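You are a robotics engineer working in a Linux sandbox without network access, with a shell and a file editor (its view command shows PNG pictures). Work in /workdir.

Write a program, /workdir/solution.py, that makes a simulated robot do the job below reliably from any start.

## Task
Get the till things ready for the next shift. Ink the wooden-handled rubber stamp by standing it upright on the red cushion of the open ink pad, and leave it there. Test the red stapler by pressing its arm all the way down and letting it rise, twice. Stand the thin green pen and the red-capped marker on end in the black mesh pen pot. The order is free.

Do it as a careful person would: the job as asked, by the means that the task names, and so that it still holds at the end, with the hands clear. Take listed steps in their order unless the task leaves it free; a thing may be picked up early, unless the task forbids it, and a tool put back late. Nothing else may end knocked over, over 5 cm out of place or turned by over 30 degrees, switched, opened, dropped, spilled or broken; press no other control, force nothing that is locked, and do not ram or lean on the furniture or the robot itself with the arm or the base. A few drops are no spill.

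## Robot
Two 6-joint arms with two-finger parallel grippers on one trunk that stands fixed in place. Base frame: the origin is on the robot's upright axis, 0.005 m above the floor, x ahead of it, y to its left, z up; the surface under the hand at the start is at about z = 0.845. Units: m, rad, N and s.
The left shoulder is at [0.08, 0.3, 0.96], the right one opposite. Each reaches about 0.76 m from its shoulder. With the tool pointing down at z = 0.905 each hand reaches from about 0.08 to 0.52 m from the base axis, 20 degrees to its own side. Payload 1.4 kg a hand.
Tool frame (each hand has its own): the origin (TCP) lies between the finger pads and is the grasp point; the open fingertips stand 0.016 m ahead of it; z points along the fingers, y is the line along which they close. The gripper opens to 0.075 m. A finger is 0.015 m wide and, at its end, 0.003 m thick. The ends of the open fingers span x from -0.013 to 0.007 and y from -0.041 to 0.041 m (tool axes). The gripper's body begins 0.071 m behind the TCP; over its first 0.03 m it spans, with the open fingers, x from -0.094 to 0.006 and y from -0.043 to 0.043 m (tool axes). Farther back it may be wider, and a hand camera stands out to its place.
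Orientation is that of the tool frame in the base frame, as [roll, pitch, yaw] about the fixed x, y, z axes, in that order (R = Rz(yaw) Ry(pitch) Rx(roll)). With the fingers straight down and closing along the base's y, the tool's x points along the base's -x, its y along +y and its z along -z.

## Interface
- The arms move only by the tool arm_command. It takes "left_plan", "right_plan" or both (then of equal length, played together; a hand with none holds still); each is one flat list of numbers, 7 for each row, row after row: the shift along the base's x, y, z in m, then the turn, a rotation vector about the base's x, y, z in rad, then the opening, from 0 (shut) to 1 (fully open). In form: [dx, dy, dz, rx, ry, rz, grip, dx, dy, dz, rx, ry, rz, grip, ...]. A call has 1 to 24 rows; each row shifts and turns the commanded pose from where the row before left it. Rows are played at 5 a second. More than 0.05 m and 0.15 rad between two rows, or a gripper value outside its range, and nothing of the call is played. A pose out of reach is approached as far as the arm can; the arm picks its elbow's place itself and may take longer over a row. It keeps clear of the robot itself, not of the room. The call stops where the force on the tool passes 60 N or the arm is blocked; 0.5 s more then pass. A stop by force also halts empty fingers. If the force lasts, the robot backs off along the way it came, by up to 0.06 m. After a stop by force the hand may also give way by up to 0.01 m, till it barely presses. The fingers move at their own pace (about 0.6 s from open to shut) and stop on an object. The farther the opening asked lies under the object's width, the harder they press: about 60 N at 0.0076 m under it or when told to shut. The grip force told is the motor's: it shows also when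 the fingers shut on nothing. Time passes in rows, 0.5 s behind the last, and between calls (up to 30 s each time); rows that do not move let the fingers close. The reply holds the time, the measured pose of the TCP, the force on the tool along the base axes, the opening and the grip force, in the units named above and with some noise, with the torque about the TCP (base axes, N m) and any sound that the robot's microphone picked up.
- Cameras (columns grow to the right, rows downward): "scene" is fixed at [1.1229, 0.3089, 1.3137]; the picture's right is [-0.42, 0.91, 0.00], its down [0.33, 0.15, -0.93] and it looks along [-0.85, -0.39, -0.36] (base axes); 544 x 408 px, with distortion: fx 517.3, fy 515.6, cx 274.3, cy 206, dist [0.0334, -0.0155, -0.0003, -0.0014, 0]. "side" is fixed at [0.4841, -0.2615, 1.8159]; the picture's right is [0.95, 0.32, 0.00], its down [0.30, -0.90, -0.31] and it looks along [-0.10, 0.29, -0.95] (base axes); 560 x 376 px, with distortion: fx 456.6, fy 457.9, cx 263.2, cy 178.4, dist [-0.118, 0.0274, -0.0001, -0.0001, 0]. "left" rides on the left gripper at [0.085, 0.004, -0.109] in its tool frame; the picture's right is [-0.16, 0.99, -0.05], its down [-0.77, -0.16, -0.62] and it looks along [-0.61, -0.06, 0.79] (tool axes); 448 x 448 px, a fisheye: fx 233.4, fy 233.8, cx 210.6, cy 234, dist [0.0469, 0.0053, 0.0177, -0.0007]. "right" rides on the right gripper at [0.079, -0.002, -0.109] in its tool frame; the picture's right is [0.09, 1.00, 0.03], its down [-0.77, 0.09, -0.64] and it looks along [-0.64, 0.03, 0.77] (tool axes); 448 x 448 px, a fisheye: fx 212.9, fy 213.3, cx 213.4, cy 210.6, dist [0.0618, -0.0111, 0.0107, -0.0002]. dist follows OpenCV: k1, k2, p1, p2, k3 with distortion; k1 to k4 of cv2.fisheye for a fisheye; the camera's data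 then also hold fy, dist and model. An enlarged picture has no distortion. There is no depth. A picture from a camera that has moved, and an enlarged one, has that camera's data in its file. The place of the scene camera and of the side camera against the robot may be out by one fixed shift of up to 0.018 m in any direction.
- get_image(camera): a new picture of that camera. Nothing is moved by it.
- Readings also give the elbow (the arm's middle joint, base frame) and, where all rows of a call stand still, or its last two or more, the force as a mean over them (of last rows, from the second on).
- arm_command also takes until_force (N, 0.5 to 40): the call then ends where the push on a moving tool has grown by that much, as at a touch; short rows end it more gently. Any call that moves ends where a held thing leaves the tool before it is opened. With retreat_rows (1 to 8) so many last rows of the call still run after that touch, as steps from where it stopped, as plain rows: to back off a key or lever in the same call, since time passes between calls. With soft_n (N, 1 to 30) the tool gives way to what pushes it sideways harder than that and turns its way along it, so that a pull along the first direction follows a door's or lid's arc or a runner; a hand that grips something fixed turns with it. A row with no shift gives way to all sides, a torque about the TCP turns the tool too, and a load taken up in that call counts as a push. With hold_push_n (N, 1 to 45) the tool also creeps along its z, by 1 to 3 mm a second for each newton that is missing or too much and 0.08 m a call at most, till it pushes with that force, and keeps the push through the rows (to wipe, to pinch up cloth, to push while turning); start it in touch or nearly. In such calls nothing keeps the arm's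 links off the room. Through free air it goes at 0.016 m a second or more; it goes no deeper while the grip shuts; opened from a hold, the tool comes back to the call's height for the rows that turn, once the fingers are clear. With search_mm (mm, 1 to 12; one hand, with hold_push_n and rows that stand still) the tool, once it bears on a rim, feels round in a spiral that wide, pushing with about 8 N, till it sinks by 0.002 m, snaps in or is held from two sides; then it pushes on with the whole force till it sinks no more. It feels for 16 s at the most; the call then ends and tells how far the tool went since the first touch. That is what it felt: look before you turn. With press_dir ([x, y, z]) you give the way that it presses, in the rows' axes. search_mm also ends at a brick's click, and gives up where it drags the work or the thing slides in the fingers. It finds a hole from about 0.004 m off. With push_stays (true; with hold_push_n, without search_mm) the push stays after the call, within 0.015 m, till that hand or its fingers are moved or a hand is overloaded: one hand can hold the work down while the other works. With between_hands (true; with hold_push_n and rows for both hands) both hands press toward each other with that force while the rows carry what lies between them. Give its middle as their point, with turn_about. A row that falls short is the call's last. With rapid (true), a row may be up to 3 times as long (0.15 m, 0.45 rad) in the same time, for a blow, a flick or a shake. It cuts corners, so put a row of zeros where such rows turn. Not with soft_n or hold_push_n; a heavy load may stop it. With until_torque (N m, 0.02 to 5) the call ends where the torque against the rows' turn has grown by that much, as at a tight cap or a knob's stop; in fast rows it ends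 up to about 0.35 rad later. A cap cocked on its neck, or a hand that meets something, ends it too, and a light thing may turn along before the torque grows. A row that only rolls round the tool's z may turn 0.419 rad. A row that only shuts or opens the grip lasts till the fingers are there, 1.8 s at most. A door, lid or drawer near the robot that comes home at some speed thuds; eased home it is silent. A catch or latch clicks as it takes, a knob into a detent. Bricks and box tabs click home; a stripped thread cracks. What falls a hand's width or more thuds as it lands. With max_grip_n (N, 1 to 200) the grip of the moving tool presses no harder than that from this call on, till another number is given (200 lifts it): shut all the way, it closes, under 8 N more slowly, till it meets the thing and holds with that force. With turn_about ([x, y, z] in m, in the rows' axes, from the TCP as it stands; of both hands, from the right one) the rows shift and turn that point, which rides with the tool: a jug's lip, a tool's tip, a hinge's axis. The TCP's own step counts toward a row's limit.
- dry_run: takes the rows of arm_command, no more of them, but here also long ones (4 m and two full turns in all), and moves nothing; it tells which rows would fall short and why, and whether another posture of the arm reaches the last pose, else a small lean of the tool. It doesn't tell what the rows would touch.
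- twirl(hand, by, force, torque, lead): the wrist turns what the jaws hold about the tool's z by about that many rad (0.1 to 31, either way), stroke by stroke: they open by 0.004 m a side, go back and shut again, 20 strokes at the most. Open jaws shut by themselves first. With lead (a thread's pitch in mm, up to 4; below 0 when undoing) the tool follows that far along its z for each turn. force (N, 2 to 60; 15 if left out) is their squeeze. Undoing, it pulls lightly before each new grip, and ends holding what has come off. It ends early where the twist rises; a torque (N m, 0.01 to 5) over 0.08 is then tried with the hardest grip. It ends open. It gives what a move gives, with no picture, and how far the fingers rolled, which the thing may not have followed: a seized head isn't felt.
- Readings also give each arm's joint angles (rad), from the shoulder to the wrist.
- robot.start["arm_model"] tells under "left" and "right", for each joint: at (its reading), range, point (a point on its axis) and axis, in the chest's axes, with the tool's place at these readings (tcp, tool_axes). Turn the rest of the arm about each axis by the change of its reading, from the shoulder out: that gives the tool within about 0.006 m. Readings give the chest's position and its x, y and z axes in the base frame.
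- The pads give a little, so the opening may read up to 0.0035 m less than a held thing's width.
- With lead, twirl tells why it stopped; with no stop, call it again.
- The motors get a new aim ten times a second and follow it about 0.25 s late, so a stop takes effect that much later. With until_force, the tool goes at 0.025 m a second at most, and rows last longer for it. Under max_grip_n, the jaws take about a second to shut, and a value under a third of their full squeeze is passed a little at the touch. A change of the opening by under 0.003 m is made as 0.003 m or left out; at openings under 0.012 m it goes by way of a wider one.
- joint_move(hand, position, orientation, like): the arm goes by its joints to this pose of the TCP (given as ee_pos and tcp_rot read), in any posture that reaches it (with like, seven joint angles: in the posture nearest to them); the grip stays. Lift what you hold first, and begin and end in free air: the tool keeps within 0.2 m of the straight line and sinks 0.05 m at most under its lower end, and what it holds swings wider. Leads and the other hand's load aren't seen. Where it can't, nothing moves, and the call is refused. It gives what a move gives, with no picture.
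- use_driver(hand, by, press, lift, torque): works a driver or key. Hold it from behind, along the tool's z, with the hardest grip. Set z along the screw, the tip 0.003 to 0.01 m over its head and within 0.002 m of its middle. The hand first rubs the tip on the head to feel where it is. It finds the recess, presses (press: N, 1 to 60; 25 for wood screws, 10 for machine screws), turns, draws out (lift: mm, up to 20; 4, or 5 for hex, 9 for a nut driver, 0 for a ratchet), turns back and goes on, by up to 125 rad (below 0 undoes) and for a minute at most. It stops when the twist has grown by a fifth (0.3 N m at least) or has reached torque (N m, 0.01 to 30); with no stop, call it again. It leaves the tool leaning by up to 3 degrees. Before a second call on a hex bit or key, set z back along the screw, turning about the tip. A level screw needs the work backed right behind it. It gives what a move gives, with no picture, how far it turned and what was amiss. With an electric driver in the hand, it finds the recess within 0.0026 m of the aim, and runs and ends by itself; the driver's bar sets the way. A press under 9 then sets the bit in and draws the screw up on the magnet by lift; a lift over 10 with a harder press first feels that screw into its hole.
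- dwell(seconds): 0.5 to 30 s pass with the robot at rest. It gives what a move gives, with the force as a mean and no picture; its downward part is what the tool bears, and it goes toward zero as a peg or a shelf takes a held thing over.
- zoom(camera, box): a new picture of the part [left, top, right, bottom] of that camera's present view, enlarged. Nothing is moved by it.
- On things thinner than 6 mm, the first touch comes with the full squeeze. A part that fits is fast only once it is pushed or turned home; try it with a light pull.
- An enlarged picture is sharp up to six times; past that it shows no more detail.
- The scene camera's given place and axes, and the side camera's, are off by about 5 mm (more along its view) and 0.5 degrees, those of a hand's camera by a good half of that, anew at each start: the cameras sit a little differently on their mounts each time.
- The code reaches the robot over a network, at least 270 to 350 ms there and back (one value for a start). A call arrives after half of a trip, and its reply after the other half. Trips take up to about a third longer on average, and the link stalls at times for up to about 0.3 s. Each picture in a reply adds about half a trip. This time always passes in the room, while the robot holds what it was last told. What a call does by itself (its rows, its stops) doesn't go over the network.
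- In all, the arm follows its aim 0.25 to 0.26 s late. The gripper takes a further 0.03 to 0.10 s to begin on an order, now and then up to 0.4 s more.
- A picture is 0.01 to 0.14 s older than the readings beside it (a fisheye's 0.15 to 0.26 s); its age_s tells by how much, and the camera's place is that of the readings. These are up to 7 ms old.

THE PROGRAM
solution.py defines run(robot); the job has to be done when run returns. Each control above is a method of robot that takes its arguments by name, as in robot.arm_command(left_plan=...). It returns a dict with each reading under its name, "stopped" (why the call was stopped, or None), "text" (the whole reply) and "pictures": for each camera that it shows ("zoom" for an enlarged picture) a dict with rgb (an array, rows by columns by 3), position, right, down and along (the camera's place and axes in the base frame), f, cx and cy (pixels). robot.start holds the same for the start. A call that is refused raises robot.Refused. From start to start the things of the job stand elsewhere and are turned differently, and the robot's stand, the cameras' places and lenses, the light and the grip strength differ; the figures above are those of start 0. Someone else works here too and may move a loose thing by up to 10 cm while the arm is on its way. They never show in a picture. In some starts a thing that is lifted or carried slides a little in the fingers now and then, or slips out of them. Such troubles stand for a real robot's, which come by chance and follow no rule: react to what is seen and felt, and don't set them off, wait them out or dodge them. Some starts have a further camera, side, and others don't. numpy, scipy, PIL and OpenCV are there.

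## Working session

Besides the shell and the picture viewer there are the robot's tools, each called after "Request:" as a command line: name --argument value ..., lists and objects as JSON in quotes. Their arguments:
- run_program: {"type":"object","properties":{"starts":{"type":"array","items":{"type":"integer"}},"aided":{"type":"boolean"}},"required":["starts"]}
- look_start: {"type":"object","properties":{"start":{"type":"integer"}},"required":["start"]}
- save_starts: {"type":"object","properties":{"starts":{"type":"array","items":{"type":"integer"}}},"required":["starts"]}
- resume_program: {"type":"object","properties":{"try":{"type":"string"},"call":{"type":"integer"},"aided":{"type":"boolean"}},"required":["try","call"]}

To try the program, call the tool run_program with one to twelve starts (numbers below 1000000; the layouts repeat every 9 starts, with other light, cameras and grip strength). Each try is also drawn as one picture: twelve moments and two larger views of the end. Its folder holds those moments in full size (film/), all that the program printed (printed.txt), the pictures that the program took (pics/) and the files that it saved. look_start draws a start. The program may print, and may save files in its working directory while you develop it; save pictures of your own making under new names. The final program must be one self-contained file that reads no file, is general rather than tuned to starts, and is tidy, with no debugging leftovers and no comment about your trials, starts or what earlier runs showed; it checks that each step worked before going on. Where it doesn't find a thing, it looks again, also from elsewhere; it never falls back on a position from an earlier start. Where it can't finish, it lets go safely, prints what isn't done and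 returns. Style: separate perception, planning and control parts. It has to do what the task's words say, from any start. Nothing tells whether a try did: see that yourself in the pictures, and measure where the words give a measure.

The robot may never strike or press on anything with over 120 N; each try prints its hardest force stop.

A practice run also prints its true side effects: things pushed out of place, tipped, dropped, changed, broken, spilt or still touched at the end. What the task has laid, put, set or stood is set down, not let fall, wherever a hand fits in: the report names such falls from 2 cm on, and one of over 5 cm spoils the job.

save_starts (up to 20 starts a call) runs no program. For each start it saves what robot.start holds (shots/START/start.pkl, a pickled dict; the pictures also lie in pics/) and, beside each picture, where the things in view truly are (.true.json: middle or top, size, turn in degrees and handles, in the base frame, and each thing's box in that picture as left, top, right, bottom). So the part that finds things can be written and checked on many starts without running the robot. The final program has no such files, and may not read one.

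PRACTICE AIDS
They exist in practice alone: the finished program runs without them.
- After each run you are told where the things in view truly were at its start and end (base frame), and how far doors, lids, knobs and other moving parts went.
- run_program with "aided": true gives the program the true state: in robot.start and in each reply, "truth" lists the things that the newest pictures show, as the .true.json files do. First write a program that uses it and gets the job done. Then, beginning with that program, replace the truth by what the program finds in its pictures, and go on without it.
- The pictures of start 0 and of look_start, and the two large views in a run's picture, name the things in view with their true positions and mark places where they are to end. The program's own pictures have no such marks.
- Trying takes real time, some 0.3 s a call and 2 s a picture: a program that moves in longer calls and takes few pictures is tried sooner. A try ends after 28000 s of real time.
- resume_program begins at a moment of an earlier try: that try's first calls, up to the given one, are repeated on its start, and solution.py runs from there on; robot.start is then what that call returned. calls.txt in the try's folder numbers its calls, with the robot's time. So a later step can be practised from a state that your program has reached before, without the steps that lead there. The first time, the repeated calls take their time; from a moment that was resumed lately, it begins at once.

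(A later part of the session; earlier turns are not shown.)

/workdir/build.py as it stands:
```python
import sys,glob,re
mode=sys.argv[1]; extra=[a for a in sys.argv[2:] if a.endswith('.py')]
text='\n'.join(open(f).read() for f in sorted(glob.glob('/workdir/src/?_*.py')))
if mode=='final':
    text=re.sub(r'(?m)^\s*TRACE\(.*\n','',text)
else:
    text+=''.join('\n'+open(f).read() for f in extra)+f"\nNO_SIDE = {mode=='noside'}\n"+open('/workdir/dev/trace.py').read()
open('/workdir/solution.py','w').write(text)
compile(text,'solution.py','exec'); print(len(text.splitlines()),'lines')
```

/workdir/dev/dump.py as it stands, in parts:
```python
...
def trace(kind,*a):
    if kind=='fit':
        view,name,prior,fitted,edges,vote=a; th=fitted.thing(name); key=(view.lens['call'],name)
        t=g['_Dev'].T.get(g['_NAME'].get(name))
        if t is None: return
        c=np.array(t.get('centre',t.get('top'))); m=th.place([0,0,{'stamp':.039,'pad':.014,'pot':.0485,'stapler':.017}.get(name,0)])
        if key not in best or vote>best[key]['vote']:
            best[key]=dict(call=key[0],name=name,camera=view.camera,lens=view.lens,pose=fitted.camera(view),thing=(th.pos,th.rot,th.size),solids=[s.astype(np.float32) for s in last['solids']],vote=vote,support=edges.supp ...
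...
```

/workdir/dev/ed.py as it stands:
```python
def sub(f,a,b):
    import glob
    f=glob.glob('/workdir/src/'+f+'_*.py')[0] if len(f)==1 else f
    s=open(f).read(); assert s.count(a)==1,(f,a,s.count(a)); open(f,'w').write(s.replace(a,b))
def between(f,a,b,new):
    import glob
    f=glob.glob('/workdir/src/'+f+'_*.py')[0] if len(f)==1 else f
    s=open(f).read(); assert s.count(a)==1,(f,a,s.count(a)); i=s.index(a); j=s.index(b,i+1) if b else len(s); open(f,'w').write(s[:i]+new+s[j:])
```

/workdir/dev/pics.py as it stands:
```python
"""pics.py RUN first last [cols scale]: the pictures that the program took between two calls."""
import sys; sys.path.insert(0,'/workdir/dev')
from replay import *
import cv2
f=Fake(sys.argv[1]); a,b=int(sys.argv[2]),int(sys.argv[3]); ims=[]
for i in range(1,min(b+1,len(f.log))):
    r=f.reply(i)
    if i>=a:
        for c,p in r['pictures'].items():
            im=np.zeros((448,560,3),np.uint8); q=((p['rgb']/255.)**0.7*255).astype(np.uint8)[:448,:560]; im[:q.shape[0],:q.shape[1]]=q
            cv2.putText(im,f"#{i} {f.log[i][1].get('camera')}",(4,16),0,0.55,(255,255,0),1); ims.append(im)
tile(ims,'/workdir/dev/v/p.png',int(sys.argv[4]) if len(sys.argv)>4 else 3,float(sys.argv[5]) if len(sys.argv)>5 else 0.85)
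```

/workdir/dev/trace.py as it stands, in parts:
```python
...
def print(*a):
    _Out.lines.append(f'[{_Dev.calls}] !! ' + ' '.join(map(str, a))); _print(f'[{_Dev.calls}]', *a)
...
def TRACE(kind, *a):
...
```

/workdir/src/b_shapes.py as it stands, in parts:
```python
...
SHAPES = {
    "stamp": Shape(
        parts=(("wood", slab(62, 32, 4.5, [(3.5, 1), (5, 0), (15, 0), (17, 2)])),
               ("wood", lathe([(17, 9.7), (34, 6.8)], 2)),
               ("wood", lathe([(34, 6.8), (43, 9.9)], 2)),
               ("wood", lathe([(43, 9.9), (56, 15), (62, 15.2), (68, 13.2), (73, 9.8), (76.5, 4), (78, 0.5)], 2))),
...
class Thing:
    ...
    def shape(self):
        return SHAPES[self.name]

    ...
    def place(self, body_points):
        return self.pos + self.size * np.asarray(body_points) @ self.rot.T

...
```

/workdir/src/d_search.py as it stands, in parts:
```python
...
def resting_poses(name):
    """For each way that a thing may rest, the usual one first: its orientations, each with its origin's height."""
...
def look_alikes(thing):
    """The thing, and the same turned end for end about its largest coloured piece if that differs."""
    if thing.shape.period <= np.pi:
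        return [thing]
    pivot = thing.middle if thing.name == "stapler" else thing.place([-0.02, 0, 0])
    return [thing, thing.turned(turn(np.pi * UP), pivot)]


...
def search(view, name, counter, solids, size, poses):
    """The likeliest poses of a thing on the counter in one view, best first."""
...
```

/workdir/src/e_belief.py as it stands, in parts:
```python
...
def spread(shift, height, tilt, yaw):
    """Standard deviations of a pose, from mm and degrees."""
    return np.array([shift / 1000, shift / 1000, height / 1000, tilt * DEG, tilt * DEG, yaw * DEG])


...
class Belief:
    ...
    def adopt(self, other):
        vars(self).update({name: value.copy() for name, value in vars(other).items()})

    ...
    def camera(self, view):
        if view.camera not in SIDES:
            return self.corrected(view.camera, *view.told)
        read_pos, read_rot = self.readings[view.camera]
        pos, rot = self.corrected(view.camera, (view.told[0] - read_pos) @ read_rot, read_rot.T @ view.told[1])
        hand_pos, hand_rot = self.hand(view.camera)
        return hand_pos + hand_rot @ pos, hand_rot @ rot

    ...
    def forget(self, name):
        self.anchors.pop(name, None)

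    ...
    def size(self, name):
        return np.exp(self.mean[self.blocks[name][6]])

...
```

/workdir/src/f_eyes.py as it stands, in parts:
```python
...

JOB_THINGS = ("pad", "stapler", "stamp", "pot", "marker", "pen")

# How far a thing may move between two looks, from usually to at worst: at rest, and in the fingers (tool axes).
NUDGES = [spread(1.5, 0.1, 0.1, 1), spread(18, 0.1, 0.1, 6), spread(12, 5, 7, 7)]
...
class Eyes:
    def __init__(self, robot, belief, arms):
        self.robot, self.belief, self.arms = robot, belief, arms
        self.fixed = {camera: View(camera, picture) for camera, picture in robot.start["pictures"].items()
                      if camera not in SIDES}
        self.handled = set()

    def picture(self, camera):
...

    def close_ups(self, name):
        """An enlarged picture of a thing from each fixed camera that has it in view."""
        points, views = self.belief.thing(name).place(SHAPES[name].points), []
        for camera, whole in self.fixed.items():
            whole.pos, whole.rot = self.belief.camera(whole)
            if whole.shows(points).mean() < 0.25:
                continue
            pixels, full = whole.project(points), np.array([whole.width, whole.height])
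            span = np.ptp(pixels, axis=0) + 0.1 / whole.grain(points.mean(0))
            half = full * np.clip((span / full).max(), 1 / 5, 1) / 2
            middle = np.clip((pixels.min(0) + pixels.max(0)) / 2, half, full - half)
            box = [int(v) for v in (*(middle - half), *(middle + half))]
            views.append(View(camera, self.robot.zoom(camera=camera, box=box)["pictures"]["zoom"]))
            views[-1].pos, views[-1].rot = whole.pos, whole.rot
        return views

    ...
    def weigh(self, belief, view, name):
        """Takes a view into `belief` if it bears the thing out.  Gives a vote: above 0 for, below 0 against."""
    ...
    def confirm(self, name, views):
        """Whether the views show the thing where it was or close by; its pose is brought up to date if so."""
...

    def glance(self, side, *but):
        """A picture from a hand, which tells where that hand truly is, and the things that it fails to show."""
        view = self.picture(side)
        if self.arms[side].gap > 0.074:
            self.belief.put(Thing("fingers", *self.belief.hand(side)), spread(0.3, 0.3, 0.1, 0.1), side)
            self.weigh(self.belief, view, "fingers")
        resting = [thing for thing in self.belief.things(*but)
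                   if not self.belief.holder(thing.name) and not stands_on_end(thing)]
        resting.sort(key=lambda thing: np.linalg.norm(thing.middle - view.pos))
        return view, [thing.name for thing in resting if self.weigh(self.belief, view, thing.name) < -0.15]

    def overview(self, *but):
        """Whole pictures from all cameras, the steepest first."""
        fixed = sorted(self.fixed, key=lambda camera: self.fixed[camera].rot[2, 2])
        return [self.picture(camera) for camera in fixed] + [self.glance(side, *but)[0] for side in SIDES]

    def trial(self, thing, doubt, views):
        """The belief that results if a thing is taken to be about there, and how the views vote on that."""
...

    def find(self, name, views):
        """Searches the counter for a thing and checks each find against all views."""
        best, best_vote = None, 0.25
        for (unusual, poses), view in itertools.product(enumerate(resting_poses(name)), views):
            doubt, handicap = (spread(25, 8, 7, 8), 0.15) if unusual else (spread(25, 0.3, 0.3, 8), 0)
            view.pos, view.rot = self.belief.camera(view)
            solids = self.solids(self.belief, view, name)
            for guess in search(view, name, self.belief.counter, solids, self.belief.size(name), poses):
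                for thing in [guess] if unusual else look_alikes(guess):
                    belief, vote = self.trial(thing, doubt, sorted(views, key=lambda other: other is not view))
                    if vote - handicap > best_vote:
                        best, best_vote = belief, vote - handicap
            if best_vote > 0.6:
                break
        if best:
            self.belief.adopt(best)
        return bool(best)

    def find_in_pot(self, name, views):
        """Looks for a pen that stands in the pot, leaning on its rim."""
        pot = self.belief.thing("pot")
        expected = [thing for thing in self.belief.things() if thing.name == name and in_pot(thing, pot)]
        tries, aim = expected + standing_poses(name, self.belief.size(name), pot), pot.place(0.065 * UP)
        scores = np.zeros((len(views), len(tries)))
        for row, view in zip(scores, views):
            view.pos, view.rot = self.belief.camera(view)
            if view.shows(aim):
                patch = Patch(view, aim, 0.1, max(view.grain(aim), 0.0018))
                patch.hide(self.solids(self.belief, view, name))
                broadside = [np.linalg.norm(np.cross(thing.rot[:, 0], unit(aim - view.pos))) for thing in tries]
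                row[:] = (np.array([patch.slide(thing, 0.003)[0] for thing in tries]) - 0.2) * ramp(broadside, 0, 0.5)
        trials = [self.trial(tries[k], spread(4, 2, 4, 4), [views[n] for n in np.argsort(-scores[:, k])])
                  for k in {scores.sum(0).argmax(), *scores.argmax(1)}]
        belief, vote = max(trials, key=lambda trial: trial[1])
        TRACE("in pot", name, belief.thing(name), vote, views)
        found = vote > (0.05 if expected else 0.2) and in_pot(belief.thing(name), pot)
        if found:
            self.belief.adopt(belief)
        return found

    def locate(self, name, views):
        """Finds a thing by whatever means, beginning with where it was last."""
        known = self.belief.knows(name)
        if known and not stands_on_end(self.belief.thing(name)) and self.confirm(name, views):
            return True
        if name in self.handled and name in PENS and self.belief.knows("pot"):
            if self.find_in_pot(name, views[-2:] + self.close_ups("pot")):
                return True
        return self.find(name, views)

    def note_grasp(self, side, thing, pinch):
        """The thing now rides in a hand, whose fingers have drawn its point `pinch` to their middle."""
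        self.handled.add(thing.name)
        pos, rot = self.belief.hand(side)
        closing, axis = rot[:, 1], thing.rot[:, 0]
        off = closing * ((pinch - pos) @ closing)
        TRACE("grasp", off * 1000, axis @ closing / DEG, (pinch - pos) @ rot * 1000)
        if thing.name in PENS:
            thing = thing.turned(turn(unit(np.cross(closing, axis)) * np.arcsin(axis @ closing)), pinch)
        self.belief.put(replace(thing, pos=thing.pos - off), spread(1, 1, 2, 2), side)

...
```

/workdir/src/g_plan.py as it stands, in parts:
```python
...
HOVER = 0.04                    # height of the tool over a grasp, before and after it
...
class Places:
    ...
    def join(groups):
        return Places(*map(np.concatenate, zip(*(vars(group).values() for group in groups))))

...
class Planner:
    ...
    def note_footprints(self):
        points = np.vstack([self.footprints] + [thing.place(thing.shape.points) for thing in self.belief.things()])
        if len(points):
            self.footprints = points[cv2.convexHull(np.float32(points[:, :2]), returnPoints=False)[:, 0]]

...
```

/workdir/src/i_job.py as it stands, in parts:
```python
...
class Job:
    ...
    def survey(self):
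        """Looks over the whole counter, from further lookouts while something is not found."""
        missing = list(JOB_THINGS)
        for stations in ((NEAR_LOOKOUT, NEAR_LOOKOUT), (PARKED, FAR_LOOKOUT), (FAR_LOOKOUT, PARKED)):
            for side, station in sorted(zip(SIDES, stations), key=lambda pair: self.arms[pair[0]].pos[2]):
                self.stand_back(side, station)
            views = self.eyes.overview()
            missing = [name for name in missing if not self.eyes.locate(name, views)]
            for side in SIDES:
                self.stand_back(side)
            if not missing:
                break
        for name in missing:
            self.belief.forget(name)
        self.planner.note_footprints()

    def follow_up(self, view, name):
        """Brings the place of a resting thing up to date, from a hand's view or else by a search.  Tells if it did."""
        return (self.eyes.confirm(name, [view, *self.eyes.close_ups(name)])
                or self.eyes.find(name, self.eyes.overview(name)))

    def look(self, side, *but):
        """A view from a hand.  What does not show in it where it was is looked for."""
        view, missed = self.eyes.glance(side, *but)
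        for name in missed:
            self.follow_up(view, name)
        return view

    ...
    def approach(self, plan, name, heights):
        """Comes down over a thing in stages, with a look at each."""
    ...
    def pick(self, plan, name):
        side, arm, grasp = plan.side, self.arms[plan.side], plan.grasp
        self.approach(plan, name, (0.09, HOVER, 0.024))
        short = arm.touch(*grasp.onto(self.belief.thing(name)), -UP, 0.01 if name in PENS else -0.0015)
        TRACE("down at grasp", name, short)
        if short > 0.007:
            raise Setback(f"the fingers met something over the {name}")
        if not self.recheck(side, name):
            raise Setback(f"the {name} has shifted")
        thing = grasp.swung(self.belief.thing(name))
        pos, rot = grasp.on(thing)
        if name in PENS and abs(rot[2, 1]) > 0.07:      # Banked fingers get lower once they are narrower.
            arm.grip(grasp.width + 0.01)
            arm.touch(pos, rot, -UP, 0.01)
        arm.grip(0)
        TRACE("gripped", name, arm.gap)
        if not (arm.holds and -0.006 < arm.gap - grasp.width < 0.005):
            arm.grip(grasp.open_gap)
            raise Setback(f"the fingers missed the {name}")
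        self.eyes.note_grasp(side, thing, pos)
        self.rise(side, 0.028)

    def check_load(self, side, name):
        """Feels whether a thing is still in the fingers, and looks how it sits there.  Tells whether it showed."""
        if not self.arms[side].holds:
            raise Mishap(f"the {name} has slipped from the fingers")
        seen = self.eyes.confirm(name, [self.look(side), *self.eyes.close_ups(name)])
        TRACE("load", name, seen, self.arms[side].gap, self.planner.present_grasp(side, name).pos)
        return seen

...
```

```bash
cd /workdir && grep -v "step\|press " runs/020_start40/trace.txt | awk '!/guess/ && !/fit/ {print; next} /guess/ {if ($NF>0.1) print; next} /fit/ {print}' | cut -c1-130 | grep -v -E "vote -0.[0-9]+ size [0-9.]+ err \[ *-?[0-9]{2,}" | head -120
```

```text
[2 t4] path right 0.879 0 2
[3 t6] path left 0.8664 0 2
    fit #7 le fingers s0.53 v0.93 z1.5 vote 0.03 size 1.000 
    fit #8 ri fingers s0.66 v0.91 z1.9 vote 0.15 size 1.000 
    fit #6 sc pad s0.48 v1.00 z0.3 vote -0.02 size 1.003 err [  0.4 -10.   -2.3] yaw -1.3
    fit #7 le pad s0.93 v1.00 z1.2 vote 0.43 size 1.005 err [-14.2   7.8   2.3] yaw 0.3
    fit #8 ri pad s0.69 v1.00 z1.2 vote 0.19 size 1.017 err [-14.2  -0.8   1. ] yaw -0.7
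   guess pad [0.527 0.068 0.847] 98 vote 0.60
    fit #6 sc stapler s0.95 v1.00 z1.6 vote 0.45 size 0.924 err [-19.    5.    1.3] yaw -0.2
    fit #7 le stapler s0.98 v1.00 z1.1 vote 0.48 size 0.905 err [-5.7 -5.4  4.2] yaw -0.3
    fit #8 ri stapler s0.89 v1.00 z2.7 vote 0.39 size 0.901 err [-5.4  3.  10. ] yaw -0.7
   guess stapler [ 0.451 -0.042  0.851] -23 vote 1.32
    fit #6 sc stapler s0.73 v0.73 z1.5 vote 0.17 size 0.975 err [ 0.3 -4.9 -0.5] yaw 169.6
    fit #7 le stapler s0.23 v1.00 z1.5 vote -0.27 size 0.963 err [  3.7 -21.6   3.3] yaw 170.1
    fit #6 sc stapler s0.71 v0.73 z1.5 vote 0.16 size 0.979 err [-11.3   5.4  -2.4] yaw 169.2
    fit #7 le stapler s0.22 v1.00 z2.1 vote -0.28 size 0.956 err [  1.  -20.1   3.6] yaw 169.8
    fit #6 sc stapler s0.95 v1.00 z1.8 vote 0.45 size 0.938 err [-30.3  14.1  -0.3] yaw -0.3
    fit #7 le stapler s0.98 v1.00 z1.7 vote 0.48 size 0.906 err [-7.2 -4.4  4.4] yaw -0.5
    fit #8 ri stapler s0.88 v1.00 z2.6 vote 0.38 size 0.902 err [-6.2  3.4 10. ] yaw -0.8
   guess stapler [ 0.427 -0.031  0.851] -31 vote 1.31
    fit #6 sc stamp s0.65 v1.00 z1.1 vote 0.15 size 1.017 err [  6.6 -11.2  11.2] yaw -0.3
    fit #7 le stamp s0.45 v1.00 z2.1 vote -0.05 size 1.010 err [  6.8 -10.   10.7] yaw -1.1
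    fit #8 ri stamp s0.22 v1.00 z2.0 vote -0.28 size 1.016 err [  7.2 -13.7  13.6] yaw -1.0
    fit #7 le stamp s0.63 v1.00 z1.2 vote 0.13 size 0.982 err [-12.7   4.6   8.4] yaw 7.3
    fit #6 sc stamp s0.46 v1.00 z1.5 vote -0.04 size 0.975 err [-7.3  5.5  7.5] yaw 5.5
    fit #8 ri stamp s0.69 v1.00 z1.8 vote 0.19 size 0.975 err [-15.6   7.5   6.4] yaw 2.0
   guess stamp [ 0.578 -0.108  0.86 ] 82 vote 0.28
    fit #8 ri stamp s0.66 v1.00 z0.8 vote 0.16 size 0.990 err [-18.3   6.6   8.6] yaw -2.4
    fit #7 le stamp s0.62 v1.00 z1.0 vote 0.12 size 0.982 err [-16.7   7.1   7.6] yaw -1.9
   guess stamp [ 0.575 -0.107  0.86 ] 70 vote 0.22
    fit #6 sc stamp s0.66 v1.00 z1.2 vote 0.16 size 1.004 err [ 23.4 -29.3  23.3] yaw -3.1
    fit #7 le stamp s0.52 v1.00 z3.1 vote 0.02 size 1.016 err [  6.4 -10.6   9.7] yaw -4.5
    fit #8 ri stamp s0.13 v1.00 z1.9 vote -0.37 size 1.019 err [ 4.6 -7.6  6.3] yaw -4.3
    fit #7 le stamp s0.63 v1.00 z1.5 vote 0.13 size 0.982 err [-21.4  14.   13.1] yaw -1.4
    fit #8 ri stamp s0.68 v1.00 z1.4 vote 0.18 size 0.978 err [-16.4   8.3   7.4] yaw -1.4
   guess stamp [ 0.561 -0.091  0.872] 70 vote 0.26
    fit #8 ri stamp s0.68 v1.00 z1.6 vote 0.18 size 0.983 err [-25.6   2.6  12.3] yaw -2.3
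    fit #7 le stamp s0.67 v1.00 z1.8 vote 0.17 size 0.983 err [-17.8   6.7   7.2] yaw -1.8
   guess stamp [ 0.557 -0.117  0.872] 70 vote 0.31
    fit #6 sc stamp s0.63 v1.00 z1.4 vote 0.23 size 0.989 err [-154.6 -120.8  -21.1] yaw -25.0
    fit #6 sc stamp s0.52 v1.00 z1.1 vote 0.12 size 1.003 err [-135.2 -105.4  -16.2] yaw 5.1
    fit #6 sc stamp s0.52 v1.00 z0.6 vote 0.12 size 0.999 err [-14.4  -5.9 -14.5] yaw -2.5
    fit #7 le stamp s0.52 v1.00 z1.2 vote 0.12 size 0.993 err [-10.6 -10.9 -11.3] yaw -2.4
    fit #7 le stamp s0.57 v0.95 z2.1 vote 0.16 size 0.993 err [  6.5  -1.9 -13.3] yaw -9.0
    fit #8 ri stamp s0.15 v1.00 z4.0 vote -0.25 size 0.977 err [-7.7 21.2  5.5] yaw -4.3
    fit #7 le stamp s0.61 v1.00 z0.9 vote 0.21 size 1.003 err [ -3.8  -6.3 -13.6] yaw 8.9
   guess stamp [ 0.628 -0.133  0.876] -104 vote 0.16
    fit #6 sc stamp s0.66 v0.71 z0.4 vote 0.19 size 0.999 err [-110.8   96.8   -7.6] yaw 85.1
    fit #6 sc stamp s0.56 v1.00 z1.0 vote 0.16 size 0.994 err [ -68.2 -176.4   -8.7] yaw -71.0
    fit #6 sc stamp s0.53 v1.00 z1.0 vote 0.13 size 1.005 err [ -49.7 -138.6   -1.4] yaw 73.9
    fit #7 le stamp s0.58 v1.00 z0.8 vote 0.18 size 0.991 err [ -4.3 -14.9 -11.5] yaw 83.1
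    fit #7 le stamp s0.36 v0.92 z1.8 vote -0.04 size 1.001 err [ -0.6   4.5 -13.5] yaw -65.3
    fit #8 ri stamp s0.53 v1.00 z1.8 vote 0.13 size 0.985 err [ -2.9   8.1 -13.2] yaw -70.6
    fit #6 sc stamp s0.13 v1.00 z2.3 vote -0.27 size 0.999 err [  4.5   7.5 -20.4] yaw -67.8
    fit #8 ri stamp s0.55 v1.00 z1.2 vote 0.15 size 0.993 err [26.1 26.3 -9.9] yaw -11.2
    fit #7 le stamp s0.31 v1.00 z3.0 vote -0.09 size 0.972 err [ 7.  15.6  3.9] yaw -6.6
    fit #8 ri stamp s0.93 v0.50 z0.9 vote 0.26 size 1.008 err [-298.4  207.    -2. ] yaw 13.7
    fit #6 sc pot s0.91 v0.70 z0.5 vote 0.29 size 1.015 err [ 3.8 -6.7  7. ] yaw 0.0
    fit #8 ri pot s0.68 v1.00 z4.7 vote 0.15 size 0.999 err [0.5 2.  2.8] yaw -0.0
   guess pot [ 0.595 -0.318  0.857] 0 vote 0.45
    fit #6 sc pot s0.91 v0.70 z3.2 vote 0.29 size 1.013 err [ 0.2 -4.2  6.9] yaw 0.0
    fit #8 ri pot s0.84 v1.00 z4.8 vote 0.31 size 1.001 err [-3.7  4.7  2.5] yaw 0.0
   guess pot [ 0.532 -0.271  0.857] 0 vote 0.60
    fit #8 ri pot s0.84 v1.00 z1.4 vote 0.34 size 0.961 err [-15.4  16.5   3.6] yaw -0.0
    fit #6 sc pot s0.69 v0.75 z3.0 vote 0.15 size 0.968 err [-12.8   9.9   1. ] yaw -0.0
   guess pot [ 0.572 -0.294  0.857] 0 vote 0.48
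    fit #6 sc marker s0.73 v1.00 z0.5 vote 0.23 size 0.998 err [-1.6  6.1  4.1] yaw 0.2
    fit #7 le marker s0.89 v1.00 z0.6 vote 0.39 size 1.003 err [-2.   6.   4.4] yaw 0.1
    fit #8 ri marker s0.92 v0.42 z1.2 vote 0.18 size 1.008 err [-2.2  4.7  4.6] yaw 0.1
   guess marker [ 0.419 -0.298  0.863] 8 vote 0.80
    fit #6 sc pen s0.75 v0.87 z0.9 vote 0.22 size 0.990 err [3.3 3.1 4.5] yaw 2.5
    fit #7 le pen s0.87 v0.70 z1.7 vote 0.26 size 0.984 err [1.  4.5 4.4] yaw 1.6
    fit #8 ri pen s0.82 v1.00 z1.4 vote 0.32 size 0.972 err [-0.6  4.8  4.3] yaw 0.8
   guess pen [ 0.448 -0.152  0.86 ] -76 vote 0.79
    fit #6 sc pen s0.66 v0.93 z1.1 vote 0.15 size 0.994 err [-1.9 42.5  4.5] yaw -179.4
    fit #7 le pen s0.90 v0.56 z1.3 vote 0.22 size 0.990 err [-3.7 43.6  4.5] yaw -179.8
    fit #8 ri pen s0.80 v1.00 z1.0 vote 0.30 size 0.994 err [-4.5 43.7  4.5] yaw 179.7
   guess pen [ 0.438 -0.114  0.86 ] 104 vote 0.68
    fit #6 sc pen s0.66 v0.93 z0.4 vote 0.15 size 0.994 err [-1.6 41.9  4.5] yaw 179.7
    fit #7 le pen s0.90 v0.56 z1.3 vote 0.22 size 0.990 err [-3.5 43.1  4.4] yaw 179.6
    fit #8 ri pen s0.81 v1.00 z0.9 vote 0.31 size 0.994 err [-4.2 43.4  4.5] yaw 179.3
   guess pen [ 0.442 -0.121  0.86 ] 97 vote 0.69
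    fit #6 sc pen s0.75 v0.88 z0.3 vote 0.23 size 0.990 err [3.1 2.7 4.4] yaw 2.1
    fit #7 le pen s0.91 v0.71 z1.6 vote 0.29 size 0.985 err [0.9 4.2 4.4] yaw 1.3
    fit #8 ri pen s0.86 v1.00 z1.4 vote 0.36 size 0.973 err [-0.7  4.4  4.3] yaw 0.6
   guess pen [ 0.448 -0.161  0.86 ] -83 vote 0.88
[8 t9] path left 0.4064 0 2
[9 t43] path right 0.3945 0 2
[10 t46] plan stapler 0.0878 right [-0.048 -0.002  0.067] 0.085 None
[10 t46] path right 1.3502 0 2
    fit #12 ri fingers s0.95 v0.91 z1.8 vote 0.41 size 1.000 
    fit #12 ri pen s0.88 v1.00 z0.5 vote 0.38 size 0.975 err [-1.2  3.8  4.5] yaw 0.5
    fit #12 ri pad s0.95 v1.00 z1.1 vote 0.45 size 1.019 err [-7.   1.   4.5] yaw -0.0
    fit #12 ri stamp s0.75 v0.34 z1.4 vote 0.08 size 0.986 err [-5.9  1.2  3.7] yaw 2.1
    fit #12 ri pot s0.88 v0.97 z2.3 vote 0.37 size 1.001 err [-7.   2.9  3.1] yaw -0.0
    fit #12 ri stapler s0.94 v1.00 z1.0 vote 0.44 size 0.917 err [ 1.3 -1.6  5.8] yaw -0.4
    fit #13 sc stapler s0.97 v0.83 z2.0 vote 0.39 size 0.915 err [ 1.1 -2.1  6. ] yaw -0.6
    fit #14 si stapler s0.98 v0.49 z0.8 vote 0.23 size 0.915 err [ 1.8 -2.5  6.3] yaw -0.5
[14 t49] confirm stapler 0 1.5049
    fit #12 ri stapler s0.94 v1.00 z0.2 vote 0.44 size 0.918 err [ 1.6 -1.9  5.8] yaw -0.2
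    fit #13 sc stapler s0.97 v0.83 z1.8 vote 0.39 size 0.917 err [ 1.5 -2.4  5.9] yaw -0.6
    fit #14 si stapler s0.98 v0.48 z0.7 vote 0.23 size 0.917 err [ 2.2 -2.7  6.3] yaw -0.5
[14 t49] confirm stapler 1 1.2523
[14 t49] recheck stapler 0.0043
[15 t55] path right 0.1879 0 2
    fit #17 ri pen s0.74 v1.00 z0.6 vote 0.24 size 0.990 err [-1.5  0.9  5.4] yaw 0.4
    fit #17 ri pad s0.90 v0.79 z1.1 vote 0.32 size 1.009 err [-6.4 -2.6  5.3] yaw -0.2
    fit #17 ri stamp s0.84 v1.00 z1.5 vote 0.34 size 0.990 err [-6.3 -0.   4.9] yaw 2.8
    fit #17 ri pot s0.90 v0.78 z0.8 vote 0.31 size 1.001 err [-6.7  3.2  3.7] yaw -0.0
    fit #17 ri stapler s0.96 v1.00 z0.5 vote 0.46 size 0.915 err [ 2.3 -2.5  6.4] yaw -0.2
    fit #18 sc stapler s0.96 v0.82 z1.0 vote 0.38 size 0.914 err [ 2.1 -2.7  6.4] yaw -0.5
    fit #19 si stapler s0.98 v0.37 z0.3 vote 0.18 size 0.914 err [ 2.  -2.7  6.5] yaw -0.5
[19 t57] confirm stapler 0 1.4739
    fit #17 ri stapler s0.96 v1.00 z0.2 vote 0.46 size 0.915 err [ 2.3 -2.5  6.4] yaw -0.1
    fit #18 sc stapler s0.96 v0.82 z1.1 vote 0.38 size 0.914 err [ 2.2 -2.8  6.4] yaw -0.5
    fit #19 si stapler s0.98 v0.37 z0.4 vote 0.18 size 0.914 err [ 2.  -2.7  6.5] yaw -0.5
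[19 t57] confirm stapler 1 1.2236
[19 t57] recheck stapler 0.0004
    fit #24 ri pen s0.72 v1.00 z0.3 vote 0.22 size 0.994 err [-1.7  0.6  5.5] yaw 0.4
    fit #24 ri pad s0.91 v0.74 z0.7 vote 0.30 size 1.006 err [-6.4 -3.2  5.4] yaw -0.3
```

```bash
cd /workdir && python dev/pics.py runs/020_start40 4 8 2 1.1
```

```text
(no output)
```

View /workdir/dev/v/p.png

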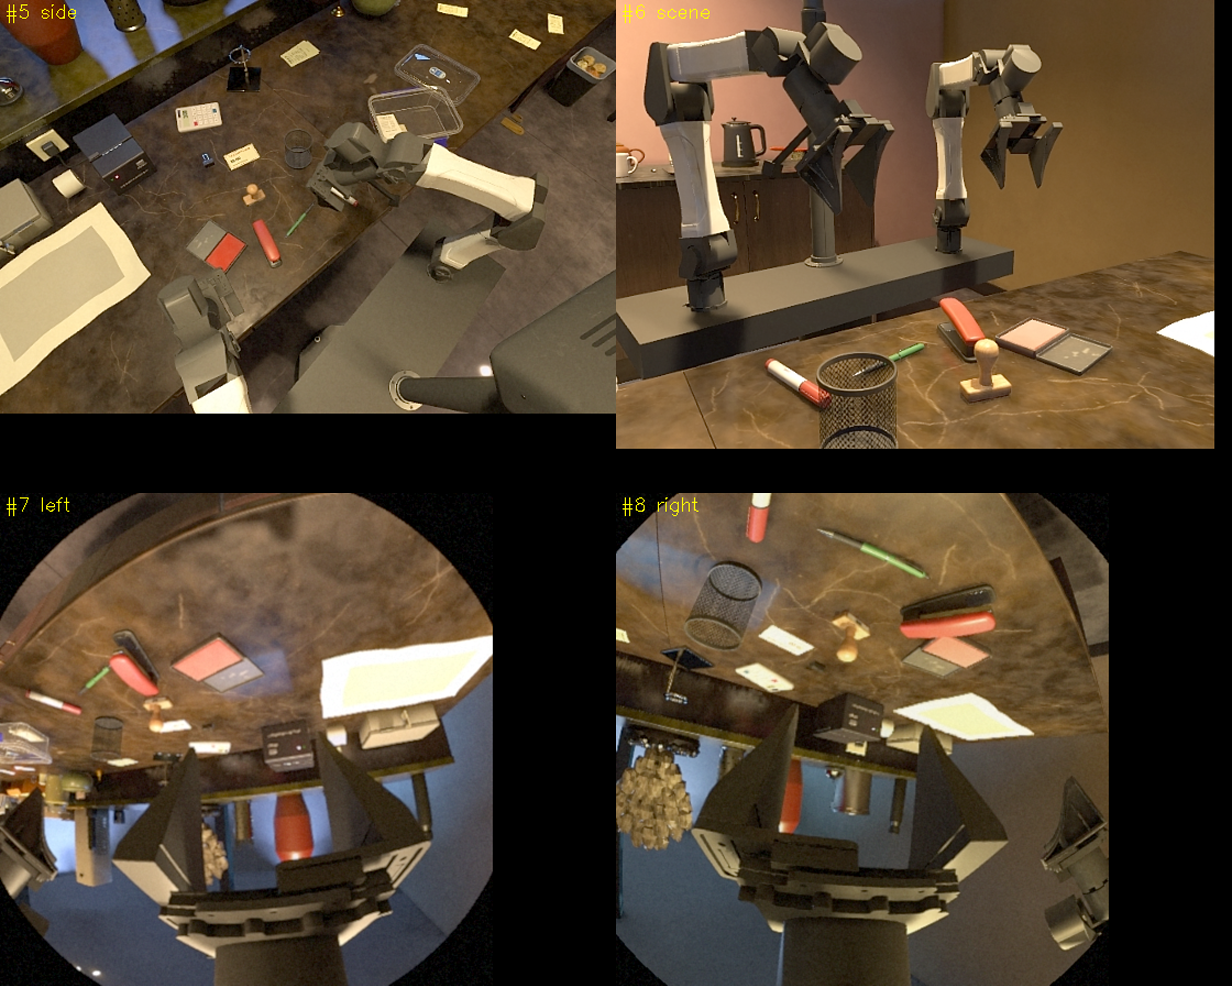

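```bash
cd /workdir && cat > dev/margins.py <<'E'
import sys,re,glob,numpy as np
for f in sorted(sum((glob.glob(a+'/trace.txt') for a in sys.argv[1:]),[])):
    last=None; right={}; wrong={}
    for l in open(f):
        if ' plan ' in l: break
        m=re.match(r'\s+fit #\d+ \w+ (\w+) .*vote (\S+) .*err \[(.*)\] yaw (\S+)',l)
        if m and (float(m[2])>0 or last is None): last=(np.linalg.norm(np.array(m[3].split(),float)[:2]),abs(float(m[4])))
        m=re.match(r'\s+guess (\w+) .* vote (\S+)',l)
        if m:
            if last:
                d=right if last[0]<33 and last[1]<15 else wrong
                d[m[1]]=max(d.get(m[1],-1),float(m[2]))
            last=None
    print(f.split('/')[1].ljust(13),'  '.join(f"{n} {right.get(n,0):.2f}/{wrong.get(n,0):5.2f}{'*' if right.get(n,0)-max(wrong.get(n,0),0.25)<0.15 else ' '}" for n in('pad','stapler','stamp','pot','marker','pen')))
E
python dev/margins.py runs/01[4569]_* runs/018_*
```

```text
014_start13   pad 1.66/ 0.00   stapler 1.58/-0.07   stamp 0.98/-0.86   pot 1.31/ 0.00   marker 1.37/ 0.45   pen 1.28/ 1.06 
014_start14   pad 1.56/ 0.00   stapler 1.63/ 0.52   stamp 1.51/-0.02   pot 1.45/ 0.00   marker 1.58/ 0.49   pen 1.19/ 0.80 
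014_start16   pad 1.26/ 0.00   stapler 1.53/ 0.12   stamp 0.90/-0.34   pot 1.37/ 0.00   marker 1.65/ 0.34   pen 1.09/ 0.82 
014_start17   pad 1.81/ 0.00   stapler 1.56/-0.35   stamp 1.08/ 0.11   pot 1.40/ 0.00   marker 1.12/ 0.39   pen 1.10/ 0.87 
014_start18   pad 1.37/ 0.00   stapler 1.55/ 0.12   stamp 1.13/ 0.00   pot 1.51/ 0.00   marker 1.68/ 0.36   pen 1.24/ 1.00 
014_start7    pad 1.49/ 0.00   stapler 1.52/-0.13   stamp 1.07/-0.03   pot 1.39/ 0.00   marker 1.62/ 0.34   pen 1.09/ 0.78 
015_start19   pad 1.79/ 0.00   stapler 1.33/ 0.21   stamp 1.04/ 0.00   pot 1.41/ 0.00   marker 1.10/-0.05   pen 0.79/ 0.55 
015_start20   pad 1.53/ 0.00   stapler 1.57/ 0.41   stamp 1.26/ 0.00   pot 1.15/ 0.00   marker 1.43/ 0.40   pen 1.36/ 1.06 
015_start21   pad 1.56/ 0.00   stapler 1.69/-0.16   stamp 1.27/ 0.00   pot 1.35/ 0.00   marker 1.58/ 0.20   pen 0.96/ 0.69 
015_start22   pad 1.61/ 0.00   stapler 1.56/-0.13   stamp 0.75/-0.29   pot 1.32/ 0.00   marker 0.86/ 0.00   pen 1.29/ 1.00 
015_start23   pad 1.78/ 0.00   stapler 1.38/ 0.15   stamp 1.07/-0.79   pot 1.36/ 0.00   marker 1.35/-0.06   pen 1.36/ 1.00 
015_start24   pad 1.35/ 0.00   stapler 1.41/ 0.15   stamp 1.33/ 0.00   pot 1.19/ 0.00   marker 1.65/ 0.52   pen 1.12/ 0.84 
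015_start25   pad 1.68/ 0.00   stapler 1.26/-0.25   stamp 0.93/-0.09   pot 1.29/ 0.00   marker 1.66/ 0.37   pen 0.86/ 0.66 
015_start26   pad 1.76/ 0.00   stapler 1.49/-0.21   stamp 1.17/ 0.00   pot 1.03/ 0.00   marker 1.63/ 0.34   pen 1.24/ 0.94 
016_start27   pad 1.38/ 0.00   stapler 1.26/-0.03   stamp 1.20/-0.05   pot 1.45/ 0.00   marker 1.46/ 0.17   pen 1.34/ 0.98 
016_start28   pad 1.59/ 0.00   stapler 1.74/ 0.22   stamp 1.04/ 0.00   pot 1.17/ 0.00   marker 1.02/ 0.20   pen 0.93/ 0.73 
016_start29   pad 0.89/ 0.00   stapler 1.57/ 0.33   stamp 0.90/-0.01   pot 1.13/ 0.00   marker 1.32/ 0.18   pen 1.02/ 0.80 
016_start30   pad 1.60/ 0.00   stapler 1.32/-0.21   stamp 1.19/ 0.00   pot 1.26/-0.05   marker 1.60/ 0.30   pen 1.10/ 0.87 
016_start31   pad 1.02/ 0.00   stapler 1.50/ 0.18   stamp 1.03/ 0.00   pot 1.13/ 0.00   marker 1.32/ 0.39   pen 1.24/ 1.03 
016_start32   pad 1.73/ 0.00   stapler 1.49/ 0.36   stamp 1.20/-0.54   pot 1.32/ 0.00   marker 1.36/ 0.40   pen 1.04/ 0.81 
018_start33   pad 0.93/ 0.00   stapler 0.62/-0.02   stamp 0.61/ 0.24   pot 0.97/ 0.00   marker 1.17/ 0.24   pen 0.87/ 0.63 
018_start34   pad 1.23/ 0.00   stapler 0.82/-0.14   stamp 0.92/ 0.00   pot 1.05/ 0.00   marker 1.17/ 0.23   pen 0.63/ 0.42 
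018_start35   pad 1.25/ 0.07   stapler 1.00/ 0.25   stamp 0.66/-0.02   pot 1.01/ 0.00   marker 0.97/ 0.40   pen 0.96/ 0.62 
018_start36   pad 0.94/ 0.00   stapler 0.75/-0.05   stamp 0.62/ 0.00   pot 1.10/ 0.00   marker 1.12/ 0.28   pen 0.65/ 0.47 
018_start37   pad 1.26/ 0.00   stapler 0.69/-0.35   stamp 0.75/ 0.00   pot 0.77/ 0.00   marker 0.93/ 0.07   pen 0.68/ 0.40 
018_start38   pad 0.89/ 0.00   stapler 0.87/-0.26   stamp 0.78/ 0.00   pot 1.06/ 0.00   marker 1.21/ 0.29   pen 0.96/ 0.67 
019_start39   pad 1.05/-0.08   stapler 1.01/-0.23   stamp 0.84/ 0.00   pot 0.88/-0.50   marker 1.13/ 0.19   pen 0.73/ 0.53 
019_start40   pad 0.57/-0.09   stapler 1.31/-0.10   stamp 0.40/ 0.15   pot 0.60/-0.05   marker 0.80/-0.05   pen 0.87/ 0.69 
019_start41   pad 1.29/ 0.00   stapler 1.25/-0.12   stamp 0.93/ 0.00   pot 0.98/-0.11   marker 1.05/ 0.37   pen 1.07/ 0.75 
019_start42   pad 0.85/ 0.00   stapler 0.75/ 0.29   stamp 0.94/ 0.00   pot 0.94/-0.03   marker 1.05/-0.09   pen 0.96/ 0.82*
019_start43   pad 1.10/ 0.00   stapler 1.05/-0.40   stamp 0.57/ 0.25   pot 1.02/ 0.00   marker 1.15/ 0.27   pen 0.76/ 0.58 
019_start44   pad 1.33/ 0.23   stapler 1.34/ 0.37   stamp 0.70/ 0.00   pot 1.19/ 0.00   marker 1.20/ 0.37   pen 0.79/ 0.65*
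019_start45   pad 0.98/-0.01   stapler 0.62/-0.32   stamp 0.77/ 0.00   pot 1.16/ 0.00   marker 1.25/ 0.28   pen 0.91/ 0.76 
019_start46   pad 1.34/ 0.00   stapler 1.16/-0.32   stamp 0.91/ 0.00   pot 1.04/ 0.00   marker 1.05/ 0.28   pen 0.68/ 0.52 
019_start47   pad 0.87/ 0.00   stapler 0.88/-0.20   stamp 0.67/ 0.00   pot 0.96/ 0.00   marker 1.17/ 0.24   pen 0.85/ 0.61 
```

```bash
cd /workdir/dev && cat > p.py <<'E'
from ed import *
between('f','    def find(self, name, views):','    def find_in_pot(','''    def candidates(self, name, views, poses, unusual):
        """Searches view after view for a thing in certain poses.  Gives the trials of the best finds."""
        doubt, trials = spread(25, 8, 7, 8) if unusual else spread(25, 0.3, 0.3, 8), []
        for view in views:
            view.pos, view.rot = self.belief.camera(view)
            solids, in_turn = self.solids(self.belief, view, name), sorted(views, key=lambda other: other is not view)
            for guess in search(view, name, self.belief.counter, solids, self.belief.size(name), poses):
                trials += [self.trial(thing, doubt, in_turn) for thing in ([guess] if unusual else look_alikes(guess))]
            if any(vote > SURE for _, vote in trials):
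                break
        return sorted((trial for trial in trials if trial[1] > 0), key=lambda trial: -trial[1])[:4]

    def find(self, name, views):
        """Searches the counter for a thing, and checks the best finds in enlarged pictures."""
        best, best_vote, close_ups = None, LIKELY, {}
        for unusual, poses in enumerate(resting_poses(name)):
            for belief, vote in self.candidates(name, views, poses, unusual):
                thing = belief.thing(name)
                spot = next((other for other in close_ups if np.linalg.norm(other.middle - thing.middle) < 0.05), thing)
                if spot is thing:
                    close_ups[spot] = self.close_ups(thing)
                vote += sum(self.weigh(belief, view, name) for view in close_ups[spot]) - 0.15 * bool(unusual)
                TRACE("guess", "close" + name, thing, vote)
                if vote > best_vote:
                    best, best_vote = belief, vote
            if best_vote > SURE or name not in self.disturbed:
                break
        if best:
            self.belief.adopt(best)
        return bool(best)

''')
sub('f','''JOB_THINGS = ("pad", "stapler", "stamp", "pot", "marker", "pen")
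''','''JOB_THINGS = ("pad", "stapler", "stamp", "pot", "marker", "pen")
LIKELY, SURE = 0.25, 0.6    # sums of the views' votes
''')
sub('f','''        self.handled = set()
''','''        self.disturbed = set()      # things that may rest otherwise than usual
''')
sub('f','''    def close_ups(self, name):''','''    def close_ups(self, thing):''')
sub('f','''self.belief.thing(name).place(SHAPES[name].points), []''','''thing.place(thing.shape.points), []''')
sub('f','name in self.handled and','name in self.disturbed and')
sub('f','self.close_ups("pot")','self.close_ups(self.belief.thing("pot"))')
sub('f','''        self.handled.add(thing.name)
''','')
sub('f','''    def glance(self, side, *but):''','''    def track(self, name, view):
        """Confirms a thing by a hand's view and by enlarged pictures."""
        return self.confirm(name, [view, *self.close_ups(self.belief.thing(name))])

    def glance(self, side, *but):''')
sub('i','''        return (self.eyes.confirm(name, [view, *self.eyes.close_ups(name)])
                or self.eyes.find(name, self.eyes.overview(name)))''','''        return self.eyes.track(name, view) or self.eyes.find(name, self.eyes.overview(name))''')
sub('i','''self.eyes.confirm(name, [self.look(side), *self.eyes.close_ups(name)])''','''self.eyes.track(name, self.look(side))''')
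sub('i','''            self.belief.forget(name)
        self.planner.note_footprints()''','''            self.belief.forget(name)
            self.eyes.disturbed.add(name)
        self.planner.note_footprints()''')
sub('i','''        self.approach(plan, name, (0.09, HOVER, 0.024))
''','''        self.approach(plan, name, (0.09, HOVER, 0.024))
        self.eyes.disturbed.add(name)
''')
E
python p.py; cd ..; grep -n "handled\|close_ups(" src/*.py dev/inj*.py; python build.py noside dev/inject.py; sed -i 's/m=re.match(r.\\s+guess (\\w+) .\* vote (\\S+).,l)/m=re.match(r"\\s+guess (?:close)?(\\w+) .* vote (\\S+)",l)/' dev/margins.py; grep -n guess dev/margins.py
```

```text
src/f_eyes.py:55:    def close_ups(self, thing):
src/f_eyes.py:122:        return self.confirm(name, [view, *self.close_ups(self.belief.thing(name))])
src/f_eyes.py:170:                    close_ups[spot] = self.close_ups(thing)
src/f_eyes.py:209:            if self.find_in_pot(name, views[-2:] + self.close_ups(self.belief.thing("pot"))):
1994 lines
8:        m=re.match(r"\s+guess (?:close)?(\w+) .* vote (\S+)",l)
```

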